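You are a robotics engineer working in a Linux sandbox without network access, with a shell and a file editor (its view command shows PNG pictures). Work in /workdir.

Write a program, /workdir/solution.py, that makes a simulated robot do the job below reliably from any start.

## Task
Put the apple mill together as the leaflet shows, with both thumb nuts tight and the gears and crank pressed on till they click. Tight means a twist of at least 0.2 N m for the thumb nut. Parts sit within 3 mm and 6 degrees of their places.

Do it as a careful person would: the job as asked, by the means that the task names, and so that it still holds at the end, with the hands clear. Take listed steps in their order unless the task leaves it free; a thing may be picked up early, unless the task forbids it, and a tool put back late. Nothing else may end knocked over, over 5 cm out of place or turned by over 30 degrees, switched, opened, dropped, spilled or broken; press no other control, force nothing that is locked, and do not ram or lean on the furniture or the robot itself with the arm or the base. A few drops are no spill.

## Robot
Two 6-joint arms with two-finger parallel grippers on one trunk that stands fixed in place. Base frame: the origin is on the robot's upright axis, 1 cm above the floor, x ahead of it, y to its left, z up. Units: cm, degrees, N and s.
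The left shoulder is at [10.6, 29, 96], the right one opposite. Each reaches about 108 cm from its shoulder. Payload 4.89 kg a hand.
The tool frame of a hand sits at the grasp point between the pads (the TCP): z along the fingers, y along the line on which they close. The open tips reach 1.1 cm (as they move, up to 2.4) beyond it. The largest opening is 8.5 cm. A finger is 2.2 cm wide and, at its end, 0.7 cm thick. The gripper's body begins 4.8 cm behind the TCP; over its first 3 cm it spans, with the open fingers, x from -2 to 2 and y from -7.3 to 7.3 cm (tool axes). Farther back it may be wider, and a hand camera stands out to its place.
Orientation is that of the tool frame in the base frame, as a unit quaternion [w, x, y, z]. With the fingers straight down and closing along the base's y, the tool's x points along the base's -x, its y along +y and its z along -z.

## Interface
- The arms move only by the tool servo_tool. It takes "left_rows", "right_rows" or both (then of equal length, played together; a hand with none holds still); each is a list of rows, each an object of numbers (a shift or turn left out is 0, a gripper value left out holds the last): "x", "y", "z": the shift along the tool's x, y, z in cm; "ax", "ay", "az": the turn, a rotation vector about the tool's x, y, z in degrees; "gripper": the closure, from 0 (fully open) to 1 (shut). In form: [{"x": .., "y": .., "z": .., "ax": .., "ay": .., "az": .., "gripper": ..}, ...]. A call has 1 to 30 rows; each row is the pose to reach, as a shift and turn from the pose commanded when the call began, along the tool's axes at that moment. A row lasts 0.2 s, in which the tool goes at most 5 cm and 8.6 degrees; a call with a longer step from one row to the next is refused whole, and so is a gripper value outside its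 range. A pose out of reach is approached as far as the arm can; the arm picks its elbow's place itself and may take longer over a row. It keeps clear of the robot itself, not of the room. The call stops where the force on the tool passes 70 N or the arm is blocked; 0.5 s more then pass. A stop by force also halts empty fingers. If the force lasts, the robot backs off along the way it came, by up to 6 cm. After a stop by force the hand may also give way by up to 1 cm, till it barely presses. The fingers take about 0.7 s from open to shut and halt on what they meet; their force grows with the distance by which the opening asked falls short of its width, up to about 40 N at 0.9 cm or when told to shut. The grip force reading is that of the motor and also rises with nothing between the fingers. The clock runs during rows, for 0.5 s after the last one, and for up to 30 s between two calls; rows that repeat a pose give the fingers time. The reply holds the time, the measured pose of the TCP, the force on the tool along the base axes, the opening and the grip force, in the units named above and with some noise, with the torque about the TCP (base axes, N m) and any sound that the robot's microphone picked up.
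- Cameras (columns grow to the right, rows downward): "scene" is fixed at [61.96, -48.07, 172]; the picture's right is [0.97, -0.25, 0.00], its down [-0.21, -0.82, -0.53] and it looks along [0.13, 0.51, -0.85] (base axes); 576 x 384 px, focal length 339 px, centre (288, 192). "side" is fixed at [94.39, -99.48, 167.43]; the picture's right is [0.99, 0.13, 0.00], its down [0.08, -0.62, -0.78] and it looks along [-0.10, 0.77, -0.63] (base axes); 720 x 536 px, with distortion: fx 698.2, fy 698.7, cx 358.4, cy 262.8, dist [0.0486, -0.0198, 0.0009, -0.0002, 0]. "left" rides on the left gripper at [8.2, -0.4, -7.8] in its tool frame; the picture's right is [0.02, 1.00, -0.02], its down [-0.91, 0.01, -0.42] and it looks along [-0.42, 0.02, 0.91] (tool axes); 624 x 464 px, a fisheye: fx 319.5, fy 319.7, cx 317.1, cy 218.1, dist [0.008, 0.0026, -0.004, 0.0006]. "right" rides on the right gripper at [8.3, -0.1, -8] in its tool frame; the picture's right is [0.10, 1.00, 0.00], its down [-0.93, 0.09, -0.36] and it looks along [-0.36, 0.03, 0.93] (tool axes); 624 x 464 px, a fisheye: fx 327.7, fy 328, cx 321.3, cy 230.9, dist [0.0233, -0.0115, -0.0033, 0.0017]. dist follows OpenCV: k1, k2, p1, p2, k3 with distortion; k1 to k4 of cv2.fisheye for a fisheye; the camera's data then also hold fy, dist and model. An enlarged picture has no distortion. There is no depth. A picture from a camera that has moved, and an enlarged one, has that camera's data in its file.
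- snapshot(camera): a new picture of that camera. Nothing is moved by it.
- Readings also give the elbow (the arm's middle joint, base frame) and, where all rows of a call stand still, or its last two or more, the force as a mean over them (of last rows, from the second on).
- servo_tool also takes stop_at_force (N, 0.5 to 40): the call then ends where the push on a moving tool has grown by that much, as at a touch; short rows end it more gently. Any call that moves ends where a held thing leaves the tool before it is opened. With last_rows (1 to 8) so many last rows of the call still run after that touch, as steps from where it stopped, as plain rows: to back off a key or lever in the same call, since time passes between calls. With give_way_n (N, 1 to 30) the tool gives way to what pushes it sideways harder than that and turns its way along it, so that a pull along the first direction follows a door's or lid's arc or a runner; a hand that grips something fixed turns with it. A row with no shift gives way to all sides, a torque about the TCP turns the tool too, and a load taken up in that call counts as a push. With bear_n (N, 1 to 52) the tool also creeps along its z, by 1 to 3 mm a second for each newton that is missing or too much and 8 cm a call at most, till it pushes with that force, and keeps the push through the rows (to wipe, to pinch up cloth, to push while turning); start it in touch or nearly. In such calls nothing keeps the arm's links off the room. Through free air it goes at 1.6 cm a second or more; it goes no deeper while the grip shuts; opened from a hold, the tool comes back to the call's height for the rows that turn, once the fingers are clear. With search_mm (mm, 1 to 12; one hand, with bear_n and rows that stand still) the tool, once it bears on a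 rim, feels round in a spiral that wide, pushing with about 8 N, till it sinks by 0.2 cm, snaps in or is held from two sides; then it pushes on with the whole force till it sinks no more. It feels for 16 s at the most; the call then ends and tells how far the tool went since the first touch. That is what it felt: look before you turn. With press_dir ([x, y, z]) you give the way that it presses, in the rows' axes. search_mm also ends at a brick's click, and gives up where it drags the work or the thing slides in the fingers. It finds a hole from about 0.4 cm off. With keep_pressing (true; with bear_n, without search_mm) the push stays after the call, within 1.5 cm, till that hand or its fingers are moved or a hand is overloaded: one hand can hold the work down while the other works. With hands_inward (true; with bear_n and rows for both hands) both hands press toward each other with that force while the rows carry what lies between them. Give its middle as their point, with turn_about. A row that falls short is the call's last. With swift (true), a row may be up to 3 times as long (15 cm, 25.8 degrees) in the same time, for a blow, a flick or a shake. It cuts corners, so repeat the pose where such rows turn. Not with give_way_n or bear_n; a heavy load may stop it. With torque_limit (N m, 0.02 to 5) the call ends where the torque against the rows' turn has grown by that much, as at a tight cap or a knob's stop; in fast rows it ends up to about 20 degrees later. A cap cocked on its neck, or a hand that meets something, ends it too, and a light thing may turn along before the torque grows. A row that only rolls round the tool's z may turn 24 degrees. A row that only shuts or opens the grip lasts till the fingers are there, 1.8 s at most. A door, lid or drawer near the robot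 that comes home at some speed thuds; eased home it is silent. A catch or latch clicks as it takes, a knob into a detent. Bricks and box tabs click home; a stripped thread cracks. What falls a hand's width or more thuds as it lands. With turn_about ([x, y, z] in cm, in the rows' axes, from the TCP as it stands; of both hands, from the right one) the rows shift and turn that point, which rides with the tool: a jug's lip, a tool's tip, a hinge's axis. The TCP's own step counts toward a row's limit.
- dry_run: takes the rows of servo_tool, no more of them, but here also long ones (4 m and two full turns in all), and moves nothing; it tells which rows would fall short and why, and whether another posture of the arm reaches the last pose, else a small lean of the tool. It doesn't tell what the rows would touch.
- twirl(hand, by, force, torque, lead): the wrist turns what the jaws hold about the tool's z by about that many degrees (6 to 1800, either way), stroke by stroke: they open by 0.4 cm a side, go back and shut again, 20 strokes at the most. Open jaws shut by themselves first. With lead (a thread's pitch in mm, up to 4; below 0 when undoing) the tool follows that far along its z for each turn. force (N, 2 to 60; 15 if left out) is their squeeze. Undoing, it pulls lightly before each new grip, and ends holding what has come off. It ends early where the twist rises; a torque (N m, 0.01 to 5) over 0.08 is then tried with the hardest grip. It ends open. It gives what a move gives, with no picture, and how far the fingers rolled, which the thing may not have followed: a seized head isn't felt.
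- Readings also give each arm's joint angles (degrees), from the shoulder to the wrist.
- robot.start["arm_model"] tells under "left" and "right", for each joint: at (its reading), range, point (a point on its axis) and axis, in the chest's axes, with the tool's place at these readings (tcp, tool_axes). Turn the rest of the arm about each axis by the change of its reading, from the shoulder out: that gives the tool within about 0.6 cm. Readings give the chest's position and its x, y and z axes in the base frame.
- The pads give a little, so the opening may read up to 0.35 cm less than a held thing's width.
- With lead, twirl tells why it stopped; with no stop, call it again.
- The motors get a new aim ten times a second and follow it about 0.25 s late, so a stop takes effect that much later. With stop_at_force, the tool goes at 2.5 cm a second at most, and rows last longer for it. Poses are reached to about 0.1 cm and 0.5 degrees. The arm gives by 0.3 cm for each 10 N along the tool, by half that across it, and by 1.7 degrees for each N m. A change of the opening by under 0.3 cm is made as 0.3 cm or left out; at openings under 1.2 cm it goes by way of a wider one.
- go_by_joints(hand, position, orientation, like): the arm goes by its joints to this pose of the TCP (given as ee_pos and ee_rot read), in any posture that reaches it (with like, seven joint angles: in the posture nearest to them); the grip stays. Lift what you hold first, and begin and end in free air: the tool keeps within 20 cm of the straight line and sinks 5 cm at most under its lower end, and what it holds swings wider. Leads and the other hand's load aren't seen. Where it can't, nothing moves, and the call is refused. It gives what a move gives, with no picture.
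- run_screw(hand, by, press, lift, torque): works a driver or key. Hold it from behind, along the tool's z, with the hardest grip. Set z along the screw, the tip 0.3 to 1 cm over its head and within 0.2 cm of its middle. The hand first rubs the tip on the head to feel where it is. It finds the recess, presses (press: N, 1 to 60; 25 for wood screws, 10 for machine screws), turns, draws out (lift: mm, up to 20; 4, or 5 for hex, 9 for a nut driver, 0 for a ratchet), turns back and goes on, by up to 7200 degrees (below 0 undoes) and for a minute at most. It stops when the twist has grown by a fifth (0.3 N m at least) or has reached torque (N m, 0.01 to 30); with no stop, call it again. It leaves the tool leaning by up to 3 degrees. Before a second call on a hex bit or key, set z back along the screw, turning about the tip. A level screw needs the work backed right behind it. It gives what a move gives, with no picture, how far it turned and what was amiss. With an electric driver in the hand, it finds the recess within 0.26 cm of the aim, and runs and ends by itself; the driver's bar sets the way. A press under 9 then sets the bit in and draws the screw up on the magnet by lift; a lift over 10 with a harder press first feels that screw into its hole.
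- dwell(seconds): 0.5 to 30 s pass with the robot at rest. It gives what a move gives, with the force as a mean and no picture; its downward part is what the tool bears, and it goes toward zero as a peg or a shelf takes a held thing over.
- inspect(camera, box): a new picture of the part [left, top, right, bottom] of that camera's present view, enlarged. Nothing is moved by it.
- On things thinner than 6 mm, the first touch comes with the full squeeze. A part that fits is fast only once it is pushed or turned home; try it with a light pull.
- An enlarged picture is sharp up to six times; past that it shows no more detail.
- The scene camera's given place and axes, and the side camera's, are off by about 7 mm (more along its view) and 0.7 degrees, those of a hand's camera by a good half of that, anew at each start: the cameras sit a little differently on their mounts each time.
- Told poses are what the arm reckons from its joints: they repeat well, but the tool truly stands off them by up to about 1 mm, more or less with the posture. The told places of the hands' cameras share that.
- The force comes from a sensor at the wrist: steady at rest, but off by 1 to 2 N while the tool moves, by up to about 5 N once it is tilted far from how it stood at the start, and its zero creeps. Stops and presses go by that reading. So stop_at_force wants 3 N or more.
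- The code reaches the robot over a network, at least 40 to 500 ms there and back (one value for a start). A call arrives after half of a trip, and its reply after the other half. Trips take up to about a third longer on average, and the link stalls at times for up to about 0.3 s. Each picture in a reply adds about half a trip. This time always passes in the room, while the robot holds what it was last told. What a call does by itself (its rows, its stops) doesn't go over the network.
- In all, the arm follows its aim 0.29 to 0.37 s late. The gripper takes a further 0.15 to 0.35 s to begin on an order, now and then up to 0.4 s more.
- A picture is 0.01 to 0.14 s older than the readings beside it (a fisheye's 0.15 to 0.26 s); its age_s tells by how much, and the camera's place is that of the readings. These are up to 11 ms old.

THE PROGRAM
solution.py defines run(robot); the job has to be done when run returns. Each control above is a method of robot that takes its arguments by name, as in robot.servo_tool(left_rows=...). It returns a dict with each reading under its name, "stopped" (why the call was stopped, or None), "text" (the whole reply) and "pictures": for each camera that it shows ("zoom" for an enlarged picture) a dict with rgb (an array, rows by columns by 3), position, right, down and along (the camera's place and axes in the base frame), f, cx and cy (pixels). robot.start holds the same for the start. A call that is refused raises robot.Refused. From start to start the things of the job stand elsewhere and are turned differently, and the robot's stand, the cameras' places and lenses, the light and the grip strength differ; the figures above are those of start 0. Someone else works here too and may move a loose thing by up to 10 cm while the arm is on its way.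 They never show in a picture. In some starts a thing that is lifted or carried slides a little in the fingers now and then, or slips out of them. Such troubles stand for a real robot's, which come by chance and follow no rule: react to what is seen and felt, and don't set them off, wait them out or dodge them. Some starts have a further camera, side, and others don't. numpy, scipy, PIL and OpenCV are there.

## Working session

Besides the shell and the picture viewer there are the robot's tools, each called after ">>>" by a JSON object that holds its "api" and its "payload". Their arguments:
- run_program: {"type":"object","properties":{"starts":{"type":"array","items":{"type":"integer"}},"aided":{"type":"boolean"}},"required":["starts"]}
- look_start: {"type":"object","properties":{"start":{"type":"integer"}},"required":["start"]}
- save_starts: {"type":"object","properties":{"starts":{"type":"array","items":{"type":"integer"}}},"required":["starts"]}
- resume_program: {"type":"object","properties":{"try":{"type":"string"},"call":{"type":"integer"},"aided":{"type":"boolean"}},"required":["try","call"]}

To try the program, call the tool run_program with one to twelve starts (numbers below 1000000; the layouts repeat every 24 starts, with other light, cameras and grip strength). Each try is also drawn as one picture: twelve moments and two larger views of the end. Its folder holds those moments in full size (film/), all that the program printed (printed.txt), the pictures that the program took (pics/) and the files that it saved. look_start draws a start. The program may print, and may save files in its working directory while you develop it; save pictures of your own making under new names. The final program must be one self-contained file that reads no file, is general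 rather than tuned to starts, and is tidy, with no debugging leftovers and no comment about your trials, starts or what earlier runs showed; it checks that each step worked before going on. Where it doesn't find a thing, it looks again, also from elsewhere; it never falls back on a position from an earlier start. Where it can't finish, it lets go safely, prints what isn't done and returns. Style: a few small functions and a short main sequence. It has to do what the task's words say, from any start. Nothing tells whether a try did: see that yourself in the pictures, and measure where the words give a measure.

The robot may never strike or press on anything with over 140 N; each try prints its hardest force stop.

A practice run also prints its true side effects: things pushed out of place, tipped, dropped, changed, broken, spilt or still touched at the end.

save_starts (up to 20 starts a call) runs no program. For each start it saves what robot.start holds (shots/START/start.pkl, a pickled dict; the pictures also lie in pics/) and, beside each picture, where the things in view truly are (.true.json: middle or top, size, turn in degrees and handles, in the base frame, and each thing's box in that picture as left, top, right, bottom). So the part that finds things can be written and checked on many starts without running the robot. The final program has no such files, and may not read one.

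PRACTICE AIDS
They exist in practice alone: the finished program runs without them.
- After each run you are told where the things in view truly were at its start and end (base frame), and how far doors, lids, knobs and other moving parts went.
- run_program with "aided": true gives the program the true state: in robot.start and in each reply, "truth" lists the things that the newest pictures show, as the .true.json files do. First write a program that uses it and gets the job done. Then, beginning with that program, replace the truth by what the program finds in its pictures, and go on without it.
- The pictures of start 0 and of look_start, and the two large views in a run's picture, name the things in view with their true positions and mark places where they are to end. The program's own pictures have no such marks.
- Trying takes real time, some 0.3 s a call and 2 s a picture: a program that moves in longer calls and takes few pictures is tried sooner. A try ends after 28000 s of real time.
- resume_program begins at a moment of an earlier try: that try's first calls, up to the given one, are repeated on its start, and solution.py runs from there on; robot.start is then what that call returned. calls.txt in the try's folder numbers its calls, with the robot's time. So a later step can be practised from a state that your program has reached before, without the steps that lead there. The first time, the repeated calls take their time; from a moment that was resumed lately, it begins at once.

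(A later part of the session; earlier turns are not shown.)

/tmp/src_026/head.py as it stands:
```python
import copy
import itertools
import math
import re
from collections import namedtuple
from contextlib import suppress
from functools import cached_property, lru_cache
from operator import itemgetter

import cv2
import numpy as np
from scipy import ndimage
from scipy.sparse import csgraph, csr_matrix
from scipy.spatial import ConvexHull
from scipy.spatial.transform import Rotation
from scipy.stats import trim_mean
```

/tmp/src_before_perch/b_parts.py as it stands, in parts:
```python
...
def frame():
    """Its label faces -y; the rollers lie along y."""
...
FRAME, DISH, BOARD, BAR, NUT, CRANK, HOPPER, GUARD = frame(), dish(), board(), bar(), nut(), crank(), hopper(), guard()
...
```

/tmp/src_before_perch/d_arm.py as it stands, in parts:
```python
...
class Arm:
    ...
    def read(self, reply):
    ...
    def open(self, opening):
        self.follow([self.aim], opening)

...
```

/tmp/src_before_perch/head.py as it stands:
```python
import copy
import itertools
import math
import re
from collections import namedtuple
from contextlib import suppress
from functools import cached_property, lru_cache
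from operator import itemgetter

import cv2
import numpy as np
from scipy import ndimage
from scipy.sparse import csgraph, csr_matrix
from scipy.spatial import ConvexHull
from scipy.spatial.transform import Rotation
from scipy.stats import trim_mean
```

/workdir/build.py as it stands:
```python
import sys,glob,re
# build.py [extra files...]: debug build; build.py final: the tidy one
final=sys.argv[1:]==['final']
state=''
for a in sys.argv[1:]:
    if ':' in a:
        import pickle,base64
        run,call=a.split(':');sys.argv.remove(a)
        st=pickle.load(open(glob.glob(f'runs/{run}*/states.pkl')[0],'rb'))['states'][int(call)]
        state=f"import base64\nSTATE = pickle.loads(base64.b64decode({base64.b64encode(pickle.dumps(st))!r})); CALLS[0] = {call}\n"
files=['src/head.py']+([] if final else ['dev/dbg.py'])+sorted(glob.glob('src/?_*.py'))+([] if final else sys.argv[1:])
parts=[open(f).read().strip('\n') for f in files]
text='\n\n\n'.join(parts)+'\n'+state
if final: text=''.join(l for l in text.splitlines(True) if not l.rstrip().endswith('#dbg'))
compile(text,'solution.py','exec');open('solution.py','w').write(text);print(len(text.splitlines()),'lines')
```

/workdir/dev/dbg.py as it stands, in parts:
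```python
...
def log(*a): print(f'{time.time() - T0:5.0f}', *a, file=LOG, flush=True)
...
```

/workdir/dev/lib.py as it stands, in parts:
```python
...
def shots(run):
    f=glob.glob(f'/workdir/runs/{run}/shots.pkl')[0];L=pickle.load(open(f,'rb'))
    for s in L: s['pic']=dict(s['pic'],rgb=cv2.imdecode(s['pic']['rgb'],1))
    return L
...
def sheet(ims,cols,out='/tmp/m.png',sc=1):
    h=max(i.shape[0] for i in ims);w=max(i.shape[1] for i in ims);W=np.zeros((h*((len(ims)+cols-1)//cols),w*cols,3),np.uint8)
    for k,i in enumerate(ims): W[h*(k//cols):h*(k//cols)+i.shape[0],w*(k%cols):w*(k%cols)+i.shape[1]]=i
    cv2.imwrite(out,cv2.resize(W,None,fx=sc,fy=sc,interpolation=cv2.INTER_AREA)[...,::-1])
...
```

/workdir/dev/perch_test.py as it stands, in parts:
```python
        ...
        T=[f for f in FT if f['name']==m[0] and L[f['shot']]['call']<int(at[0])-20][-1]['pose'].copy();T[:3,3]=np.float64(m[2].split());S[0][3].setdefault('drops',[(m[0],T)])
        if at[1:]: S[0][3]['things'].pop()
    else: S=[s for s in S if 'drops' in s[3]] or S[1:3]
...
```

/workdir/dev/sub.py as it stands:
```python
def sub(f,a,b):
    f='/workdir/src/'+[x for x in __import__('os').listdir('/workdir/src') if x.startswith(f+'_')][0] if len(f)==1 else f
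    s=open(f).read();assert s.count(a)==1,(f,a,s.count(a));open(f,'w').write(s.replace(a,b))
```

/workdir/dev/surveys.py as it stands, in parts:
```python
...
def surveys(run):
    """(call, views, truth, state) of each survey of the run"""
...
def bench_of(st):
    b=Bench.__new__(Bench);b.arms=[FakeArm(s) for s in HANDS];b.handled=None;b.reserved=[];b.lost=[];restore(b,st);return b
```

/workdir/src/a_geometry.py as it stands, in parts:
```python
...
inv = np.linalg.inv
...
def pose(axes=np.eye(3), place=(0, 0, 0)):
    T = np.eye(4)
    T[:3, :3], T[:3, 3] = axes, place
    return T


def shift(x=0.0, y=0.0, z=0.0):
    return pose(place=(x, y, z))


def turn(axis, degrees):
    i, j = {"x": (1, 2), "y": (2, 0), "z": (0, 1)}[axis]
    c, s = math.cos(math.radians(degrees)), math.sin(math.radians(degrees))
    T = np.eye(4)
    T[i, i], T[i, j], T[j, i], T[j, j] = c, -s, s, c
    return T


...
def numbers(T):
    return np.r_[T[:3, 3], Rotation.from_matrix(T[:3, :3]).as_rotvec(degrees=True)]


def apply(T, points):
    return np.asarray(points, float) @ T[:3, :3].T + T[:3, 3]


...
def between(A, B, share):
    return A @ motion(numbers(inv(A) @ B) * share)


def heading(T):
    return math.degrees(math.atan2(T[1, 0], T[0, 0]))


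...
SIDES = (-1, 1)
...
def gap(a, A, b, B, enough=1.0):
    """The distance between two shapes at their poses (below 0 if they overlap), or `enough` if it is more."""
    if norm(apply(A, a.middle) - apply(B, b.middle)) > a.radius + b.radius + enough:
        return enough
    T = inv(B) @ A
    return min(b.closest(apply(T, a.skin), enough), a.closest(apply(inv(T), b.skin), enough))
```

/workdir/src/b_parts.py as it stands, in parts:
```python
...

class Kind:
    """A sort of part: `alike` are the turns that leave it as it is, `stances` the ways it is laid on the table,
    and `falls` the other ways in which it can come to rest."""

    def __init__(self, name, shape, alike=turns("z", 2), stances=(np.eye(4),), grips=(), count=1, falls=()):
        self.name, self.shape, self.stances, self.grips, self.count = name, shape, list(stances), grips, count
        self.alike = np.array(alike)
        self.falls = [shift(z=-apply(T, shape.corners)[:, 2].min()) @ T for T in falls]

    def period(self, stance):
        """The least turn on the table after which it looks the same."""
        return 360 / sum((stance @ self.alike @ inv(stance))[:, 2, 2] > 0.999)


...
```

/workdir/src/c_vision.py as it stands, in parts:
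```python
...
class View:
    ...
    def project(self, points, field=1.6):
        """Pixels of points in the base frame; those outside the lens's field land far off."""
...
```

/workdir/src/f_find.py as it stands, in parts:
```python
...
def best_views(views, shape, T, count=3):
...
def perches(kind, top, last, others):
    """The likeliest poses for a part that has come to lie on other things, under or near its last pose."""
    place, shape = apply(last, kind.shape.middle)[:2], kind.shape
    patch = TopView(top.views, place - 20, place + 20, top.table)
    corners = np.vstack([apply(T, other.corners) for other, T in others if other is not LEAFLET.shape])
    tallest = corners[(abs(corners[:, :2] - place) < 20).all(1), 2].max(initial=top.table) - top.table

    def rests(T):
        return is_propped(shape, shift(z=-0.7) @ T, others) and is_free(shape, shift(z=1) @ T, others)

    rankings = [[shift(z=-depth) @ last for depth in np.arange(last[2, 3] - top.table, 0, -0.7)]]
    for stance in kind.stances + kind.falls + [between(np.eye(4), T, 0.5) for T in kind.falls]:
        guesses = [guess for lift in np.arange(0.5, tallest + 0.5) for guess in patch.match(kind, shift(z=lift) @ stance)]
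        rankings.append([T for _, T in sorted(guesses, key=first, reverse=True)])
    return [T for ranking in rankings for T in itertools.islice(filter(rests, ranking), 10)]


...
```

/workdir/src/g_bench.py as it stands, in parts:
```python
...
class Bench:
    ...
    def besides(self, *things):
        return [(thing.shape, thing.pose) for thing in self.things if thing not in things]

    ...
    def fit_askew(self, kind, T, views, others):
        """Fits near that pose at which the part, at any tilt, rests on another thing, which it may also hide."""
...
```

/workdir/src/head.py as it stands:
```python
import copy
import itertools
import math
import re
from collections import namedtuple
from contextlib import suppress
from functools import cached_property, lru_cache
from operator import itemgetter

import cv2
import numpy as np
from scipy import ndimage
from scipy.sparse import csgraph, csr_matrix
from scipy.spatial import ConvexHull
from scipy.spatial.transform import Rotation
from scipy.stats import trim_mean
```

```bash
cd /workdir && python3 -c "
import cv2,numpy as np
a=cv2.imread('/tmp/perch_035_start105.png');b=cv2.imread('/tmp/perch_035_start106.png')
cv2.imwrite('/tmp/m.png',cv2.resize(np.hstack([a[:300,:300],b[:300,:300]]),None,fx=1.8,fy=1.8))"; cat dev/surveys.py; cat dev/lib.py
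```

```text
exec(open('/workdir/dev/lib.py').read())
def surveys(run):
    """(call, views, truth, state) of each survey of the run"""
    d=glob.glob(f'/workdir/runs/{run}*')[0];L=shots(d.split('/')[-1]);S=pickle.load(open(d+'/states.pkl','rb'))['states'];out=[]
    for call,st in S.items():
        if st['tag']!='survey' or st.get('tabletop') is None: continue
        G=[s for s in L if s['call']<=call][-st.get('views',14):];c={h:a['correction'] for h,a in zip(HANDS,st['arms'])}
        tr={(t['name'],tuple(t['centre'])):t for s in G for t in s['truth'] or []}
        out.append((call,[view_of(s,c[s['side']]) for s in G],list(tr.values()),st))
    return out
def bench_of(st):
    b=Bench.__new__(Bench);b.arms=[FakeArm(s) for s in HANDS];b.handled=None;b.reserved=[];b.lost=[];restore(b,st);return b
import glob,os,pickle,sys,time
_cwd=os.getcwd();os.makedirs('/tmp/w',exist_ok=True);os.chdir('/tmp/w')
for _f in ['/workdir/src/head.py','/workdir/dev/dbg.py']+sorted(glob.glob('/workdir/src/?_*.py')): exec(compile(open(_f).read(),_f,'exec'))
os.chdir(_cwd)
def shots(run):
    f=glob.glob(f'/workdir/runs/{run}/shots.pkl')[0];L=pickle.load(open(f,'rb'))
    for s in L: s['pic']=dict(s['pic'],rgb=cv2.imdecode(s['pic']['rgb'],1))
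    return L
def view_of(s,correction=None):
    c=s['correction'] if correction is None else correction
    return View(s['pic'],c,[(jaws(round(s['opening'],1)),inv(s['mount']@c))],s['side'])
def draw(view,items,color=(0,255,0),k=1,im=None):
    if im is None: im=cv2.resize(view.rgb,None,fx=k,fy=k,interpolation=cv2.INTER_CUBIC)
    for i,(sh,T) in enumerate(items):
        e=view.edges(sh,T,[a for j,a in enumerate(items) if j!=i])
        for p,q in zip(view.project(apply(T,e[:,:3]-.06*e[:,3:])),view.project(apply(T,e[:,:3]+.06*e[:,3:]))):
            cv2.line(im,tuple(((p+.5)*k*16-8).astype(int)),tuple(((q+.5)*k*16-8).astype(int)),color,1,cv2.LINE_AA,4)
    return im
def sheet(ims,cols,out='/tmp/m.png',sc=1):
    h=max(i.shape[0] for i in ims);w=max(i.shape[1] for i in ims);W=np.zeros((h*((len(ims)+cols-1)//cols),w*cols,3),np.uint8)
    for k,i in enumerate(ims): W[h*(k//cols):h*(k//cols)+i.shape[0],w*(k%cols):w*(k%cols)+i.shape[1]]=i
    cv2.imwrite(out,cv2.resize(W,None,fx=sc,fy=sc,interpolation=cv2.INTER_AREA)[...,::-1])
sys.path.insert(0,'/workdir/dev')
from tr import truth
class FakeArm:
    def __init__(s,side):
        s.side=side;s.pose=s.aim=mirrored(side,PARKED);s.joints=posture(side,s.pose);s.opening=8.5;s.load=None
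        s.mount=pose(Rotation.from_matrix(np.array([[.0,1,0],[-.91,.0,-.42],[-.42,.0,.91]]).T).as_matrix(),(8.3,-.1,-8));s.housing=housing(s.mount)
def fake_bench(start):
    b=Bench.__new__(Bench);b.arms=[FakeArm(s) for s in HANDS];K=kinds();TR=truth(start);b.things=[]
    b.table=[t['foot_top_z'][0] for t in TR if t['name']=='mill frame'][0]
    for t in TR:
        k=K[t['name'].replace('mill ','')];st=k.stances[0]
        if k is CRANK: st=k.stances[2] if t['foot_top_z'][1]-t['foot_top_z'][0]>4 else k.stances[0]
        T=turn('z',t['yaw'])@st;m=apply(T,k.shape.middle);b.things.append(Thing(k,shift(t['centre'][0]-m[0],t['centre'][1]-m[1],b.table)@T))
    b.frame=b.all(FRAME)[0];c=b.all(CRANK)[0]
    if min(gap(c.shape,c.pose,*o) for o in b.besides(c))<1 and abs(c.pose[2,2])<.5:
        m=apply(c.pose,c.shape.middle)*(1,1,0);c.pose=max((shift(*m)@turn('z',a)@shift(d)@shift(*-m)@c.pose for a in range(0,360,30) for d in(0,2)),key=lambda T:min(gap(c.shape,T,*o,2) for o in b.besides(c)))
    if not b.all(REST):
        A,B=b.all(LONG_ROLLER)[0].pose,b.all(SHORT_ROLLER)[0].pose;b.things.append(Thing(REST,shift(*(B-A)[:2,3]/2,-4)@A))
    T,L=pickle.load(open('/workdir/dev/tables.pkl','rb'))[start%24]
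    if start%24 in(2,5,6):
        C=apply(inv(T),np.vstack([apply(t.pose,t.shape.corners) for t in b.things]));T=T@shift(C[:,0].min()+34,apply(inv(T),b.frame.pose[:3,3])[1])
        if start%24==2: L=T@shift(14,-5)
    b.tabletop=shift(z=b.table-T[2,3])@T;b.things+=[Thing(LEAFLET,shift(z=b.table-L[2,3])@L),Thing(CRATE,b.tabletop@shift(25,53)@turn('z',90))]
    return b

def topmap(b,k=5):
    im=np.full((170*k,100*k,3),255,np.uint8);px=lambda P:np.int32(np.c_[(P[:,0]-35)*k,(85-P[:,1])*k])
    for t in b.things:
        for so in t.shape.solids: cv2.polylines(im,[cv2.convexHull(px(apply(t.pose,np.vstack(so[:2]))))],1,(0,0,0) if t.seat is None else (0,140,0),1)
    for a in b.arms:
        for sh in(jaws(round(a.opening,1)),a.housing):
            for so in sh.solids: cv2.polylines(im,[cv2.convexHull(px(apply(a.pose,np.vstack(so[:2]))))],1,(255,0,0),1)
        B,R=arm_balls(a.side,a.joints)
        for p,r in zip(px(B),R): cv2.circle(im,tuple(map(int,p)),int(r*k),(255,170,170),1)
    cv2.polylines(im,[px(apply(b.tabletop,TABLE.shape.solids[0].low))],1,(100,100,255),1)
    return im

def synthetic(seed):
    while True:
        b=synthetic1(seed);seed+=120000
        if max(np.hypot(p[0]-6,abs(p[1])-42)-2*(t.kind in(HOPPER,GUARD)) for t in b.things if t.kind.grips for p in [apply(t.pose,t.shape.middle)])<105: return b
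def synthetic1(seed):
    r=np.random.default_rng(seed);SMALL=(NUT,SMALL_GEAR,LARGE_GEAR,CRANK)
    if not os.path.exists('/tmp/pool.pkl'):
        pickle.dump([apply(inv(b.tabletop)@t.pose,t.shape.middle)[:2] for s in range(12) for b in [fake_bench(s)] for t in b.things if t.kind in SMALL],open('/tmp/pool.pkl','wb'))
    pool=pickle.load(open('/tmp/pool.pkl','rb'));b=fake_bench(seed%12)
    top=inv(shift(r.uniform(-104,-88),r.uniform(-9,9),-b.table)@turn('z',r.uniform(-15,15)));M=top@inv(b.tabletop);b.tabletop=top
    for t in b.things: t.pose=M@t.pose
    small=[t for t in b.things if t.kind in SMALL];b.things=[t for t in b.things if t not in small]
    ok=lambda t,T,g=1.3:on_table(top,apply(T,t.shape.corners),.5) and all(gap(t.shape,T,*o,2)>g for o in b.besides(t))
    for t in b.things:
        if t.kind in(FRAME,HOPPER,DISH,BAR,BOARD,GUARD):
            for k in range(30):
                m=t.shape.middle*(1,1,0);a=r.uniform(-15,15)+(r.choice([0,0,0,90,180,-90]) if t.kind is FRAME else r.normal()*15)
                T=shift(*r.normal(size=2)*2.5)@t.pose@shift(*m)@turn('z',a)@shift(*-m)
                if ok(t,T): t.pose=T;break
    for t in small:
        while True:
            T=turn('z',r.uniform(0,360))@t.kind.stances[r.integers(len(t.kind.stances) if t.kind is CRANK else 1)%3]
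            T=top@shift(*(pool[r.integers(len(pool))]+r.normal(size=2)*2-apply(T,t.shape.middle)[:2]))@T
            if ok(t,T) and all(norm(apply(T,t.shape.middle)[:2]-apply(o.pose,o.shape.middle)[:2])>7 for o in b.things if o.shape.radius>6): t.pose=T;b.things.append(t);break
    return b
```

View /tmp/m.png

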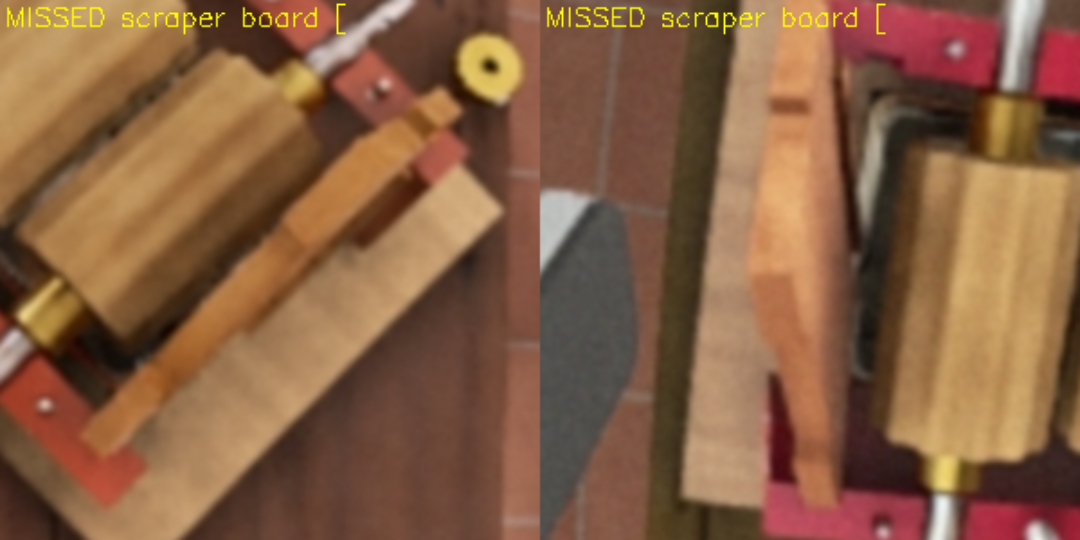

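```bash
cd /workdir && python3 - <<'E'
exec(open('dev/sub.py').read())
sub('f','''    for stance in kind.stances + kind.falls + [between(np.eye(4), T, 0.5) for T in kind.falls]:
        guesses =''','''    for stance in kind.stances + kind.falls + [grounded(shape, turn(axis, 42)) for axis in "xy"]:
        guesses =''')
sub('b','''class Kind:
''','''def grounded(shape, T):
    return shift(z=-apply(T, shape.corners)[:, 2].min()) @ T


class Kind:
''')
sub('b','''        self.alike = np.array(alike)
        self.falls = [shift(z=-apply(T, shape.corners)[:, 2].min()) @ T for T in falls]
''','''        self.alike, self.falls = np.array(alike), [grounded(shape, T) for T in falls]
''')
E
export OMP_NUM_THREADS=1 OPENBLAS_NUM_THREADS=1
(timeout 560 python3 dev/perch_test.py  035_start105:800 > /tmp/q1.txt 2>&1 &
timeout 560 python3 dev/perch_test.py 035_start106:163 > /tmp/q2.txt 2>&1; wait); cat /tmp/q1.txt /tmp/q2.txt; python3 -c "
import cv2,numpy as np
a=cv2.imread('/tmp/perch_035_start105.png');b=cv2.imread('/tmp/perch_035_start106.png')
cv2.imwrite('/tmp/m.png',cv2.resize(np.hstack([a[:300,:300],b[:300,:300]]),None,fx=1.8,fy=1.8))"
```

```text
035_start105 800 21 s MISSED scraper board [73.3, 23.6, 87.6] tilt 37 -0.02/0.25/687
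035_start106 163 22 s MISSED scraper board [65.9, 5.8, 87.9] tilt 41 
```

```bash
cd /workdir && cat > /tmp/t1.py <<'E'
exec(open('/workdir/dev/surveys.py').read())
tiles=[]
for run,at in (('035_start105',800),('035_start106',163)):
    call,views,tr,st=[s for s in surveys(run) if s[0]==at][0]
    b=bench_of(st)
    u=[t for t in tr if 'board' in t['name'] and t.get('tilt',0)>20][0];print(u, 'in frame',apply(inv(b.frame.pose),u['centre']), heading(b.frame.pose))
    for v in best_views(views,BOARD.shape,shift(*u['centre']-BOARD.shape.middle),6):
        p=v.project([u['centre']])[0]*2
        tiles.append(cv2.getRectSubPix(cv2.resize(v.rgb,None,fx=2,fy=2),(340,340),tuple(map(float,p))))
sheet(tiles,4)
E
python3 /tmp/t1.py
```

```text
{'name': 'scraper board', 'centre': [73.3, 23.6, 87.6], 'size': [1.8, 13.2, 8.7], 'yaw': -33.0, 'tilt': 37, 'foot_top_z': [80.1, 95.0]} in frame [-6.72 -0.3  12.9 ] -32.873822906446385
{'name': 'scraper board', 'centre': [65.9, 5.8, 87.9], 'size': [1.8, 13.2, 8.7], 'yaw': 5.0, 'tilt': 41, 'foot_top_z': [80.3, 95.6]} in frame [-7.82  0.48 13.06] -3.1426006436619494
```

View /tmp/m.png

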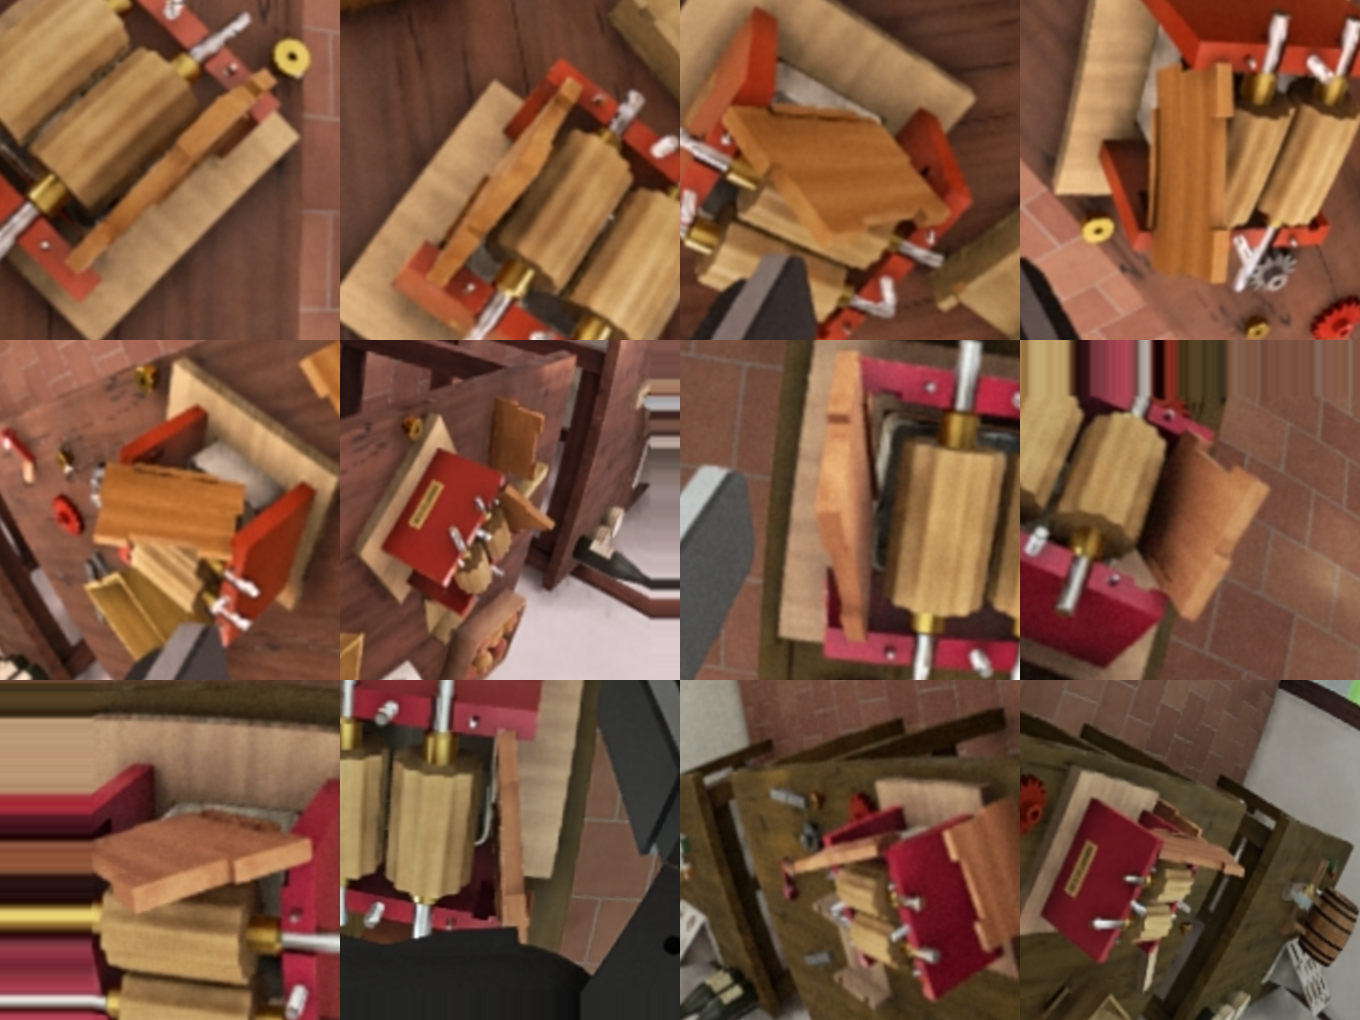

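```bash
cd /workdir && python3 - <<'E'
exec(open('dev/sub.py').read())
sub('f','''    rankings = [[shift(z=-depth) @ last for depth in np.arange(last[2, 3] - top.table, 0, -0.7)]]
    for stance in kind.stances + kind.falls + [grounded(shape, turn(axis, 42)) for axis in "xy"]:
''','''    leans = [np.eye(4)] + [turn(axis, 38 * s) for axis in "xy" for s in SIDES]
    rankings = [[shift(z=-depth) @ last @ shift(*shape.middle) @ lean @ shift(*-shape.middle)
                 for depth in np.arange(last[2, 3] - top.table, 0, -0.7)] for lean in leans]
    for stance in kind.stances + kind.falls:
''')
sub('b','''def grounded(shape, T):
    return shift(z=-apply(T, shape.corners)[:, 2].min()) @ T


class Kind:
''','''class Kind:
''')
sub('b','''        self.alike, self.falls = np.array(alike), [grounded(shape, T) for T in falls]
''','''        self.alike = np.array(alike)
        self.falls = [shift(z=-apply(T, shape.corners)[:, 2].min()) @ T for T in falls]
''')
E
export OMP_NUM_THREADS=1 OPENBLAS_NUM_THREADS=1
(timeout 560 python3 dev/perch_test.py  035_start105:800 > /tmp/q1.txt 2>&1 &
timeout 560 python3 dev/perch_test.py 035_start106:163 > /tmp/q2.txt 2>&1; wait); cat /tmp/q1.txt /tmp/q2.txt; python3 -c "
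import cv2,numpy as np
a=cv2.imread('/tmp/perch_035_start105.png');b=cv2.imread('/tmp/perch_035_start106.png')
cv2.imwrite('/tmp/m.png',cv2.resize(np.hstack([a[:300,:300],b[:300,:300]]),None,fx=1.8,fy=1.8))"
```

```text
035_start105 800 15 s MISSED scraper board [73.3, 23.6, 87.6] tilt 37 
035_start106 163 18 s MISSED scraper board [65.9, 5.8, 87.9] tilt 41 
```

```bash
cd /workdir && cat > /tmp/t1.py <<'E'
exec(open('/workdir/dev/surveys.py').read())
tiles=[]
for run,at in (('035_start105',800),('035_start106',163)):
    call,views,tr,st=[s for s in surveys(run) if s[0]==at][0]
    b=bench_of(st);F=b.frame.pose;d=glob.glob(f'/workdir/runs/{run}*')[0]
    m=re.findall(r'DROP ([a-z ]+) (way|seat) \[(.*?)\]',open(d+'/log.txt').read().split(f'checkpoint {at} survey')[0])[-1];print(m,apply(inv(F),np.float64(m[2].split())),st.get('drops'))
    u=[t for t in tr if 'board' in t['name'] and t.get('tilt',0)>20][0];c=apply(inv(F),u['centre']);sh=BOARD.shape;others=b.besides()
    for a in (-38,38):
        T=F@shift(*c)@turn('x',a)@shift(*-sh.middle)
        print(a,[round(min(gap(sh,shift(z=z)@T,*o) for o in others),2) for z in (-.7,0,1,2)],[(round(f.score,2),f.count,numbers(inv(T)@f.pose).round(1)) for f in b.fit_askew(BOARD,T,views,others)])
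E
python3 /tmp/t1.py
```

```text
('scraper board', 'seat', '73.54 23.77 87.54') [-6.61 -0.02 12.84] None
-38 [np.float32(-0.37), np.float32(-0.09), np.float32(0.2), np.float32(0.25)] [(0.6, 976, array([ 0.1,  0. ,  0. ,  0.7, -0.1,  0.2])), (0.6, 975, array([ 0.1,  0. ,  0. ,  0.7, -0. ,  0.2])), (0.6, 976, array([ 0.1,  0. ,  0. ,  0.7, -0. ,  0.2]))]
38 [np.float32(-0.41), np.float32(-0.19), np.float32(-0.08), np.float32(0.25)] [(0.31, 1008, array([ 0. , -0.4, -0.2, -0.4, -0.8,  0.9])), (0.31, 1000, array([ 0. , -0.4, -0.3, -0.2, -0.8,  0.9])), (0.31, 1003, array([ 0. , -0.4, -0.3, -0.2, -0.8,  0.8]))]
('scraper board', 'way', '68.1   7.12 92.82') [-5.69  1.92 17.98] None
-38 [np.float32(-0.38), np.float32(-0.38), np.float32(-0.31), np.float32(0.23)] [(0.32, 813, array([ 0.9, -0. ,  0.2,  0.5,  1.9,  4.2])), (0.37, 742, array([ 0.9,  0.1, -0. ,  7.1,  3.3,  6.1])), (0.36, 737, array([ 0.9,  0.1, -0.1,  7.5,  3.5,  5.9]))]
38 [np.float32(-0.38), np.float32(-0.1), np.float32(0.38), np.float32(0.79)] [(0.59, 768, array([ 0.1,  0.3,  0. ,  2.6, -1.5, 11.9])), (0.6, 803, array([ 0.1,  0.3,  0. ,  2.7, -1.4, 11.9])), (0.59, 785, array([ 0.1,  0.3,  0. ,  2.7, -1.5, 12. ]))]
```

```bash
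cd /workdir && cat > /tmp/t1.py <<'E'
exec(open('/workdir/dev/surveys.py').read())
tiles=[]
for run,at in (('035_start105',800),('035_start106',163)):
    call,views,tr,st=[s for s in surveys(run) if s[0]==at][0]
    b=bench_of(st);F=b.frame.pose;d=glob.glob(f'/workdir/runs/{run}*')[0];FT=pickle.load(open(d+'/states.pkl','rb'))['fits'];L=pickle.load(open(d+'/shots.pkl','rb'))
    m=re.findall(r'DROP ([a-z ]+) (way|seat) \[(.*?)\]',open(d+'/log.txt').read().split(f'checkpoint {at} survey')[0])[-1]
    print([(L[f['shot']]['call'],numbers(inv(F)@f['pose']).round()) for f in FT if f['name']==m[0] and L[f['shot']]['call']<at-20][-2:])
    T=[f for f in FT if f['name']==m[0] and L[f['shot']]['call']<at-20][-1]['pose'].copy();T[:3,3]=np.float64(m[2].split())
    sh=BOARD.shape;others=b.besides()
    for a in (-38,38):
        print(a,[(round(dp,1),round(float(min(gap(sh,shift(z=1-dp)@T@shift(*sh.middle)@turn('x',a)@shift(*-sh.middle),*o) for o in others)),2)) for dp in np.arange(T[2,3]-b.table,0,-.7)])
E
python3 /tmp/t1.py | sed 's/np.float64//g'
```

```text
[(745, array([-22.,  12.,   0.,   0.,   0., 148.])), (762, array([-25.,  20.,   0.,  -0.,   0., -54.]))]
-38 [((12.8), -0.72), ((12.1), -0.71), ((11.4), -0.65), ((10.7), -0.65), ((10.0), -1.04), ((9.3), -1.57), ((8.6), -1.98), ((7.9), -2.21), ((7.2), -2.11), ((6.5), -2.17), ((5.8), -2.01), ((5.1), -2.28), ((4.4), -2.19), ((3.7), -2.13), ((3.0), -2.2), ((2.3), -2.07), ((1.6), -2.3), ((0.9), -2.22), ((0.2), -1.89)]
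38 [((12.8), -1.61), ((12.1), -1.99), ((11.4), -2.25), ((10.7), -2.16), ((10.0), -2.03), ((9.3), -2.19), ((8.6), -2.14), ((7.9), -2.28), ((7.2), -2.03), ((6.5), -2.17), ((5.8), -2.17), ((5.1), -2.49), ((4.4), -2.31), ((3.7), -2.14), ((3.0), -1.66), ((2.3), -1.12), ((1.6), -0.64), ((0.9), -0.16), ((0.2), 0.31)]
[(126, array([ -1.,  22.,   0.,  -0.,   0., -81.]))]
-38 [((17.9), -0.72), ((17.2), -0.71), ((16.5), -0.73), ((15.8), -1.2), ((15.1), -1.77), ((14.4), -2.23), ((13.7), -2.25), ((13.0), -2.29), ((12.3), -2.32), ((11.6), -2.25), ((10.9), -2.2), ((10.2), -2.31), ((9.5), -2.32), ((8.8), -2.22), ((8.1), -2.28), ((7.4), -2.23), ((6.7), -2.31), ((6.0), -2.2), ((5.3), -2.34), ((4.6), -2.29), ((3.9), -2.12), ((3.2), -1.45), ((2.5), -0.76), ((1.8), -0.06), ((1.1), 0.63), ((0.4), 1.0)]
38 [((17.9), -2.22), ((17.2), -2.33), ((16.5), -2.32), ((15.8), -2.28), ((15.1), -2.21), ((14.4), -2.3), ((13.7), -2.24), ((13.0), -2.3), ((12.3), -2.09), ((11.6), -2.34), ((10.9), -2.2), ((10.2), -2.31), ((9.5), -2.21), ((8.8), -2.28), ((8.1), -2.25), ((7.4), -1.8), ((6.7), -1.26), ((6.0), -0.7), ((5.3), -0.16), ((4.6), 0.39), ((3.9), 0.87), ((3.2), 1.0), ((2.5), 1.0), ((1.8), 1.0), ((1.1), 1.0), ((0.4), 1.0)]
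```

```bash
cd /workdir && python3 - <<'E'
exec(open('dev/sub.py').read())
sub('/workdir/dev/perch_test.py',"        if at[1:]: S[0][3]['things'].pop()","        if at[1:]==['1']: S[0][3]['things'].pop()\n        if at[1:]==['2']: T[:3,:3]=bench_of(S[0][3]).frame.pose[:3,:3]")
E
export OMP_NUM_THREADS=1 OPENBLAS_NUM_THREADS=1
(timeout 560 python3 dev/perch_test.py  035_start105:800:2 > /tmp/q1.txt 2>&1 &
timeout 560 python3 dev/perch_test.py 035_start106:163:2 > /tmp/q2.txt 2>&1; wait); cat /tmp/q1.txt /tmp/q2.txt; cat dev/slip.py dev/wrap.py dev/notwirl.py
```

```text
035_start105 800 27 s ok scraper board z5.4 up0.80 1.34/0.62 vs 0.40/0.33
035_start106 163 22 s MISSED scraper board [65.9, 5.8, 87.9] tilt 41 
# lets parts go on the way, above other things or above their seats
R = np.random.default_rng(); DONE = set(); DROPPED = [0]
def _drop(bench, arm, where):
    part = arm.load; DROPPED[0] += 1
    log('TROUBLE DROP', part.kind.name, where, part.pose[:3, 3]); print('DROP', part.kind.name, where)
    arm.load = None; arm.follow([arm.aim] * 5, min(WIDEST, part.grip.width + 0.9)); arm.slide(arm.aim @ shift(z=-3))
    bench.lose(part); raise Trouble('let go')
_travel = Bench.travel
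def travel(self, arm, goal, opening=None):
    part = arm.load
    if part and part.kind is not FRAME and (part.kind, 0) not in DONE and DROPPED[0] < MOST:
        DONE.add((part.kind, 0))
        way = self.route(arm, goal, arm.opening)
        over = [k for k, T in enumerate(way[:-3]) if any(not is_free(part.shape, shift(z=-h) @ T @ part.held, self.besides(part)) or is_propped(part.shape, shift(z=-h) @ T @ part.held, self.besides(part)) for h in range(1, 30, 2))]
        log('   over', len(over), 'of', len(way) - 3, over)
        if over and R.random() < P_WAY:
            k = over[min(len(over) - 1, int(R.exponential(3)))]; arm.follow(way[:k + 1]); _drop(self, arm, 'way')
    _travel(self, arm, goal, opening)
Bench.travel = travel
_line_up = Fitting.line_up
def line_up(self):
    if (self.part.kind, 1) not in DONE and DROPPED[0] < MOST:
        DONE.add((self.part.kind, 1))
        if R.random() < P_SEAT:
            self.arm.slide(self.tool(R.uniform(self.seat.hover, self.seat.entry)), 0.5, stop_at_force=6); _drop(self.bench, self.arm, 'seat')
    _line_up(self)
Fitting.line_up = line_up
P_WAY, P_SEAT, MOST = 0.25, 0.3, 6
import traceback
_run = run
def run(robot):
    try: _run(robot)
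    except Exception: log(traceback.format_exc()); print(traceback.format_exc()[-600:])
    dump()
def _quick(self):
    self.place = self.place @ turn("z", -FIRST_TURN) @ shift(z=0.55)
Fitting.tighten = _quick
```

```bash
cd /workdir && python3 build.py dev/wrap.py && export OMP_NUM_THREADS=1 OPENBLAS_NUM_THREADS=1 && (nohup python3 dev/find_test.py $(ls runs | grep -E '^(030|033)_start') > /tmp/ft.txt 2>&1 &) ; ls runs | tail -5
```

```text
2074 lines
035_start107
035_start80
035_start81
035_start82
035_start83
```

>>> {"api": "run_program", "payload": {"starts": [120,121,122,123,124,125], "aided": true}}

```text
start 120: the program ran to its end; ended at 1293 s after 430 calls; force stops 0; side effects: none; picture: runs/036_start120/film.png
truly, at the start (base frame, cm): mill frame middle [82.0, 11.0, 80.1], turned -84.0 degrees; pulp dish middle [72.5, 29.6, 75.3], turned 100.0 degrees; long roller middle [91.0, 36.8, 77.0], turned -7.0 degrees; short roller middle [82.2, 39.0, 77.0], turned -7.0 degrees; scraper board middle [63.9, 40.7, 77.4], turned -68.0 degrees; bearing bar middle [87.6, -20.6, 73.6], turned 5.0 degrees; scraper board middle [63.4, 48.4, 77.4], turned -61.0 degrees; bearing bar middle [82.4, -30.9, 73.6], turned -130.0 degrees; hopper middle [88.5, -8.5, 77.3], turned -179.0 degrees; finger guard middle [67.0, 57.9, 74.1], turned 174.0 degrees; large gear middle [66.5, -18.3, 74.4], turned 68.0 degrees; small gear middle [64.6, 1.3, 74.4], turned 30.0 degrees; crank middle [109.3, -26.4, 74.2], turned -127.0 degrees; thumb nut middle [61.9, 21.4, 74.0], turned -86.0 degrees; thumb nut middle [70.4, -34.7, 74.0], turned 68.0 degrees; roller rest middle [86.9, 39.0, 75.1], turned -7.0 degrees
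truly, at the end (base frame, cm): mill frame middle [76.4, 14.6, 80.1], turned -33.0 degrees; pulp dish middle [77.1, 15.7, 76.7], turned 147.0 degrees; long roller middle [78.6, 12.7, 84.5], turned -33.0 degrees; short roller middle [74.4, 16.8, 84.5], turned -33.0 degrees; scraper board middle [82.6, 12.0, 85.4], turned -33.0 degrees; bearing bar middle [73.2, 9.7, 85.8], turned -33.0 degrees; scraper board middle [71.5, 19.2, 85.4], turned -33.0 degrees; bearing bar middle [80.9, 21.6, 85.8], turned 147.0 degrees; hopper middle [77.1, 15.6, 91.8], turned 147.0 degrees; finger guard middle [77.1, 15.6, 95.8], turned 147.0 degrees; large gear middle [74.3, 6.1, 84.5], turned 147.0 degrees; small gear middle [69.4, 9.2, 84.5], turned -33.0 degrees; crank middle [71.9, 2.4, 81.5], turned -33.0 degrees; thumb nut middle [80.9, 21.6, 87.4], turned -122.0 degrees; thumb nut middle [73.2, 9.7, 87.4], turned 135.0 degrees
Mishap: the fingers missed the hopper.
The mill is put together.

start 121: the program ran to its end; ended at 1494 s after 485 calls; force stops 0; side effects: none; picture: runs/036_start121/film.png
truly, at the start (base frame, cm): mill frame middle [93.2, -19.0, 81.0], turned -14.0 degrees; pulp dish middle [73.7, 4.2, 76.1], turned -108.0 degrees; long roller middle [88.2, -42.6, 77.8], turned -105.0 degrees; short roller middle [91.7, -34.2, 77.8], turned -105.0 degrees; scraper board middle [81.7, 16.7, 78.2], turned -112.0 degrees; bearing bar middle [77.8, -56.5, 74.5], turned -29.0 degrees; scraper board middle [78.7, 23.0, 78.2], turned -94.0 degrees; bearing bar middle [80.0, -70.1, 74.5], turned -146.0 degrees; hopper middle [101.4, 11.3, 78.1], turned 11.0 degrees; finger guard middle [95.4, 35.2, 75.0], turned 54.0 degrees; large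 gear middle [62.7, -56.7, 75.3], turned 27.0 degrees; small gear middle [104.4, -3.5, 75.3], turned 62.0 degrees; crank middle [67.8, -13.4, 75.1], turned -17.0 degrees; thumb nut middle [59.4, -37.8, 74.9], turned 129.0 degrees; thumb nut middle [84.1, 0.0, 74.9], turned 69.0 degrees; roller rest middle [91.0, -38.8, 76.0], turned -105.0 degrees
truly, at the end (base frame, cm): mill frame middle [73.5, -12.3, 81.0], turned -13.0 degrees; pulp dish middle [73.8, -11.1, 77.5], turned 167.0 degrees; long roller middle [76.2, -13.3, 85.3], turned -13.0 degrees; short roller middle [70.8, -11.0, 85.3], turned -13.0 degrees; scraper board middle [80.2, -12.6, 86.2], turned -13.0 degrees; bearing bar middle [75.4, -4.2, 86.6], turned -14.0 degrees; scraper board middle [67.3, -9.6, 86.2], turned -13.0 degrees; bearing bar middle [72.1, -17.9, 86.6], turned 167.0 degrees; hopper middle [73.6, -11.0, 92.6], turned -13.0 degrees; finger guard middle [73.5, -11.0, 96.7], turned -13.0 degrees; large gear middle [74.4, -21.0, 85.3], turned 167.0 degrees; small gear middle [68.8, -19.8, 85.3], turned -13.0 degrees; crank middle [73.5, -25.3, 82.3], turned -13.0 degrees; thumb nut middle [72.1, -18.0, 88.2], turned 117.0 degrees; thumb nut middle [75.4, -4.2, 88.2], turned 131.0 degrees
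The mill is put together.

start 122: the program ran to its end; ended at 954 s after 437 calls; force stops 0; side effects: none; picture: runs/036_start122/film.png
truly, at the start (base frame, cm): mill frame middle [86.9, -9.2, 81.2], turned -165.0 degrees; pulp dish middle [74.4, 9.9, 76.4], turned -102.0 degrees; long roller middle [77.1, -40.8, 78.1], turned -108.0 degrees; short roller middle [80.9, -32.6, 78.1], turned -108.0 degrees; scraper board middle [76.9, 18.9, 78.5], turned -101.0 degrees; bearing bar middle [71.2, -59.4, 74.7], turned -37.0 degrees; scraper board middle [74.7, 27.2, 78.5], turned -117.0 degrees; bearing bar middle [75.9, -47.8, 74.7], turned -13.0 degrees; hopper middle [92.8, 17.3, 78.4], turned 89.0 degrees; finger guard middle [84.7, 34.6, 75.2], turned 171.0 degrees; large gear middle [62.5, -20.1, 75.5], turned 61.0 degrees; small gear middle [62.0, -30.9, 75.5], turned -94.0 degrees; crank middle [56.0, -49.9, 75.3], turned 115.0 degrees; thumb nut middle [70.6, -4.3, 75.1], turned 171.0 degrees; thumb nut middle [65.0, -1.7, 75.1], turned 87.0 degrees; roller rest middle [80.0, -37.1, 76.2], turned -108.0 degrees
truly, at the end (base frame, cm): mill frame middle [78.8, -15.2, 81.2], turned -180.0 degrees; pulp dish middle [78.8, -16.5, 77.8], turned 180.0 degrees; long roller middle [75.9, -14.8, 85.6], turned -180.0 degrees; short roller middle [81.6, -16.0, 85.6], turned -180.0 degrees; scraper board middle [76.9, 18.9, 78.5], turned -101.0 degrees; bearing bar middle [71.2, -59.4, 74.7], turned -37.0 degrees; scraper board middle [96.9, -11.6, 78.5], turned -160.0 degrees; bearing bar middle [75.9, -47.8, 74.7], turned -13.0 degrees; hopper middle [92.8, 17.3, 78.4], turned 89.0 degrees; finger guard middle [84.7, 34.6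, 75.2], turned 171.0 degrees; large gear middle [62.5, -20.1, 75.5], turned 61.0 degrees; small gear middle [62.0, -30.9, 75.5], turned -94.0 degrees; crank middle [56.0, -49.9, 75.3], turned 115.0 degrees; thumb nut middle [90.1, 45.0, 75.1], turned -149.0 degrees; thumb nut middle [65.0, -1.7, 75.1], turned 87.0 degrees
Mishap: the scraper board doesn't go into its place.
Mishap: there is no way to move the scraper board.
Mishap: there is no way to move the scraper board.
Mishap: there is no way to move the scraper board.
Mishap: there is no way to move the scraper board.
Mishap: there is no way to move the scraper board.
Mishap: there is no way to move the scraper board.
Mishap: there is no way to move the scraper board.
Not fitted: scraper board, bearing bar, thumb nut, small gear, large gear, crank, hopper, finger guard.

start 123: the program ran to its end; ended at 1172 s after 355 calls; force stops 0; side effects: none; picture: runs/036_start123/film.png
truly, at the start (base frame, cm): mill frame middle [72.5, 26.3, 80.3], turned -170.0 degrees; pulp dish middle [78.3, 46.9, 75.4], turned 82.0 degrees; long roller middle [85.0, 1.3, 77.1], turned -67.0 degrees; short roller middle [82.5, 10.0, 77.1], turned -67.0 degrees; scraper board middle [52.9, 46.8, 77.5], turned -61.0 degrees; bearing bar middle [80.7, -7.3, 73.7], turned 11.0 degrees; scraper board middle [60.4, 56.5, 77.5], turned -89.0 degrees; bearing bar middle [85.3, -13.2, 73.7], turned 17.0 degrees; hopper middle [75.7, 65.7, 77.4], turned 174.0 degrees; finger guard middle [57.8, 75.5, 74.2], turned 121.0 degrees; large gear middle [78.8, -25.5, 74.5], turned -175.0 degrees; small gear middle [64.4, 4.7, 74.5], turned 107.0 degrees; crank middle [66.3, -18.0, 74.3], turned 144.0 degrees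; thumb nut middle [56.0, 23.1, 74.1], turned 127.0 degrees; thumb nut middle [60.5, -11.7, 74.1], turned 161.0 degrees
truly, at the end (base frame, cm): mill frame middle [73.1, 24.7, 80.3], turned -170.0 degrees; pulp dish middle [73.3, 23.5, 76.8], turned -170.0 degrees; long roller middle [70.2, 24.6, 84.6], turned -170.0 degrees; short roller middle [76.0, 24.5, 84.6], turned -170.0 degrees; scraper board middle [66.8, 22.4, 85.5], turned -170.0 degrees; bearing bar middle [72.1, 30.5, 85.9], turned 10.0 degrees; scraper board middle [79.8, 24.6, 85.5], turned -170.0 degrees; bearing bar middle [74.6, 16.5, 85.9], turned 10.0 degrees; hopper middle [73.4, 23.6, 91.9], turned 10.0 degrees; finger guard middle [73.4, 23.6, 95.9], turned 10.0 degrees; large gear middle [68.8, 32.3, 84.6], turned 10.0 degrees; crank middle [68.0, 36.6, 81.6], turned -170.0 degrees; thumb nut middle [74.6, 16.5, 87.5], turned 170.0 degrees
The mill is put together.

start 124: the program ran to its end; ended at 1223 s after 424 calls; force stops 0; side effects: none; picture: runs/036_start124/film.png
truly, at the start (base frame, cm): mill frame middle [83.2, 18.6, 80.6], turned -75.0 degrees; pulp dish middle [62.3, 34.6, 75.7], turned 9.0 degrees; long roller middle [97.3, 41.3, 77.4], turned -76.0 degrees; short roller middle [96.2, 50.3, 77.4], turned -76.0 degrees; scraper board middle [60.6, 44.7, 77.8], turned -70.0 degrees; bearing bar middle [102.2, -10.0, 74.0], turned 2.0 degrees; scraper board middle [70.7, 54.5, 77.8], turned -77.0 degrees; bearing bar middle [93.3, -22.6, 74.0], turned 153.0 degrees; hopper middle [90.6, -0.4, 77.7], turned 14.0 degrees; finger guard middle [87.3, 60.2, 74.5], turned 6.0 degrees; large gear middle [78.5, -30.8, 74.8], turned -159.0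 degrees; small gear middle [73.4, -4.7, 74.8], turned 139.0 degrees; crank middle [75.4, -14.3, 74.6], turned -29.0 degrees; thumb nut middle [77.3, 39.0, 74.4], turned 156.0 degrees; thumb nut middle [68.3, 20.4, 74.4], turned -102.0 degrees
truly, at the end (base frame, cm): mill frame middle [73.8, 19.5, 80.6], turned -36.0 degrees; pulp dish middle [74.5, 20.5, 77.1], turned -36.0 degrees; long roller middle [75.9, 17.5, 84.9], turned -36.0 degrees; short roller middle [71.9, 21.9, 84.9], turned -36.0 degrees; scraper board middle [79.8, 16.6, 85.8], turned -36.0 degrees; bearing bar middle [78.8, 26.3, 86.2], turned 144.0 degrees; scraper board middle [69.2, 24.4, 85.8], turned -37.0 degrees; bearing bar middle [70.4, 14.8, 86.2], turned 144.0 degrees; hopper middle [74.5, 20.5, 92.2], turned 144.0 degrees; finger guard middle [74.5, 20.4, 96.2], turned -36.0 degrees; large gear middle [71.1, 11.1, 84.9], turned -36.0 degrees; small gear middle [66.6, 14.6, 84.9], turned -37.0 degrees; crank middle [68.7, 7.6, 81.9], turned -36.0 degrees; thumb nut middle [70.3, 14.8, 87.8], turned 126.0 degrees; thumb nut middle [78.7, 26.3, 87.8], turned -130.0 degrees
The mill is put together.

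start 125: the program ran to its end; ended at 1603 s after 515 calls; force stops 0; side effects: none; picture: runs/036_start125/film.png
truly, at the start (base frame, cm): mill frame middle [79.4, -4.3, 80.5], turned -98.0 degrees; pulp dish middle [63.4, 20.0, 75.7], turned -90.0 degrees; long roller middle [91.3, 21.1, 77.4], turned 159.0 degrees; short roller middle [99.3, 16.8, 77.4], turned 159.0 degrees; scraper board middle [64.9, 30.5, 77.8], turned -96.0 degrees; bearing bar middle [94.0, -45.8, 74.0], turned -29.0 degrees; scraper board middle [66.3, 37.2, 77.8], turned -121.0 degrees; bearing bar middle [78.0, -40.5, 74.0], turned 8.0 degrees; hopper middle [81.2, -24.6, 77.7], turned -4.0 degrees; finger guard middle [85.3, 39.2, 74.5], turned -144.0 degrees; large gear middle [59.6, -7.6, 74.8], turned -126.0 degrees; small gear middle [80.4, 22.6, 74.8], turned -12.0 degrees; crank middle [77.6, -45.5, 74.6], turned -130.0 degrees; thumb nut middle [65.4, -27.0, 74.4], turned -62.0 degrees; thumb nut middle [62.4, 5.8, 74.4], turned 107.0 degrees
truly, at the end (base frame, cm): mill frame middle [74.8, -15.4, 80.5], turned -29.0 degrees; pulp dish middle [75.4, -14.4, 77.1], turned 151.0 degrees; long roller middle [77.1, -17.2, 84.9], turned -29.0 degrees; short roller middle [72.6, -13.4, 84.9], turned -29.0 degrees; scraper board middle [81.2, -17.5, 85.8], turned -29.0 degrees; bearing bar middle [72.0, -20.5, 86.2], turned -29.0 degrees; scraper board middle [69.7, -11.1, 85.8], turned 151.0 degrees; bearing bar middle [78.9, -8.1, 86.2], turned -29.0 degrees; hopper middle [75.5, -14.3, 92.2], turned -29.0 degrees; finger guard middle [75.5, -14.2, 96.2], turned 151.0 degrees; large gear middle [73.3, -24.1, 84.9], turned 151.0 degrees; small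 gear middle [68.2, -21.3, 84.9], turned 151.0 degrees; crank middle [71.2, -27.9, 81.9], turned -29.0 degrees; thumb nut middle [71.9, -20.5, 87.8], turned -152.0 degrees; thumb nut middle [78.8, -8.1, 87.8], turned -11.0 degrees
Mishap: the scraper board slipped out of the fingers.
Mishap: the scraper board slipped out of the fingers.
The mill is put together.
```

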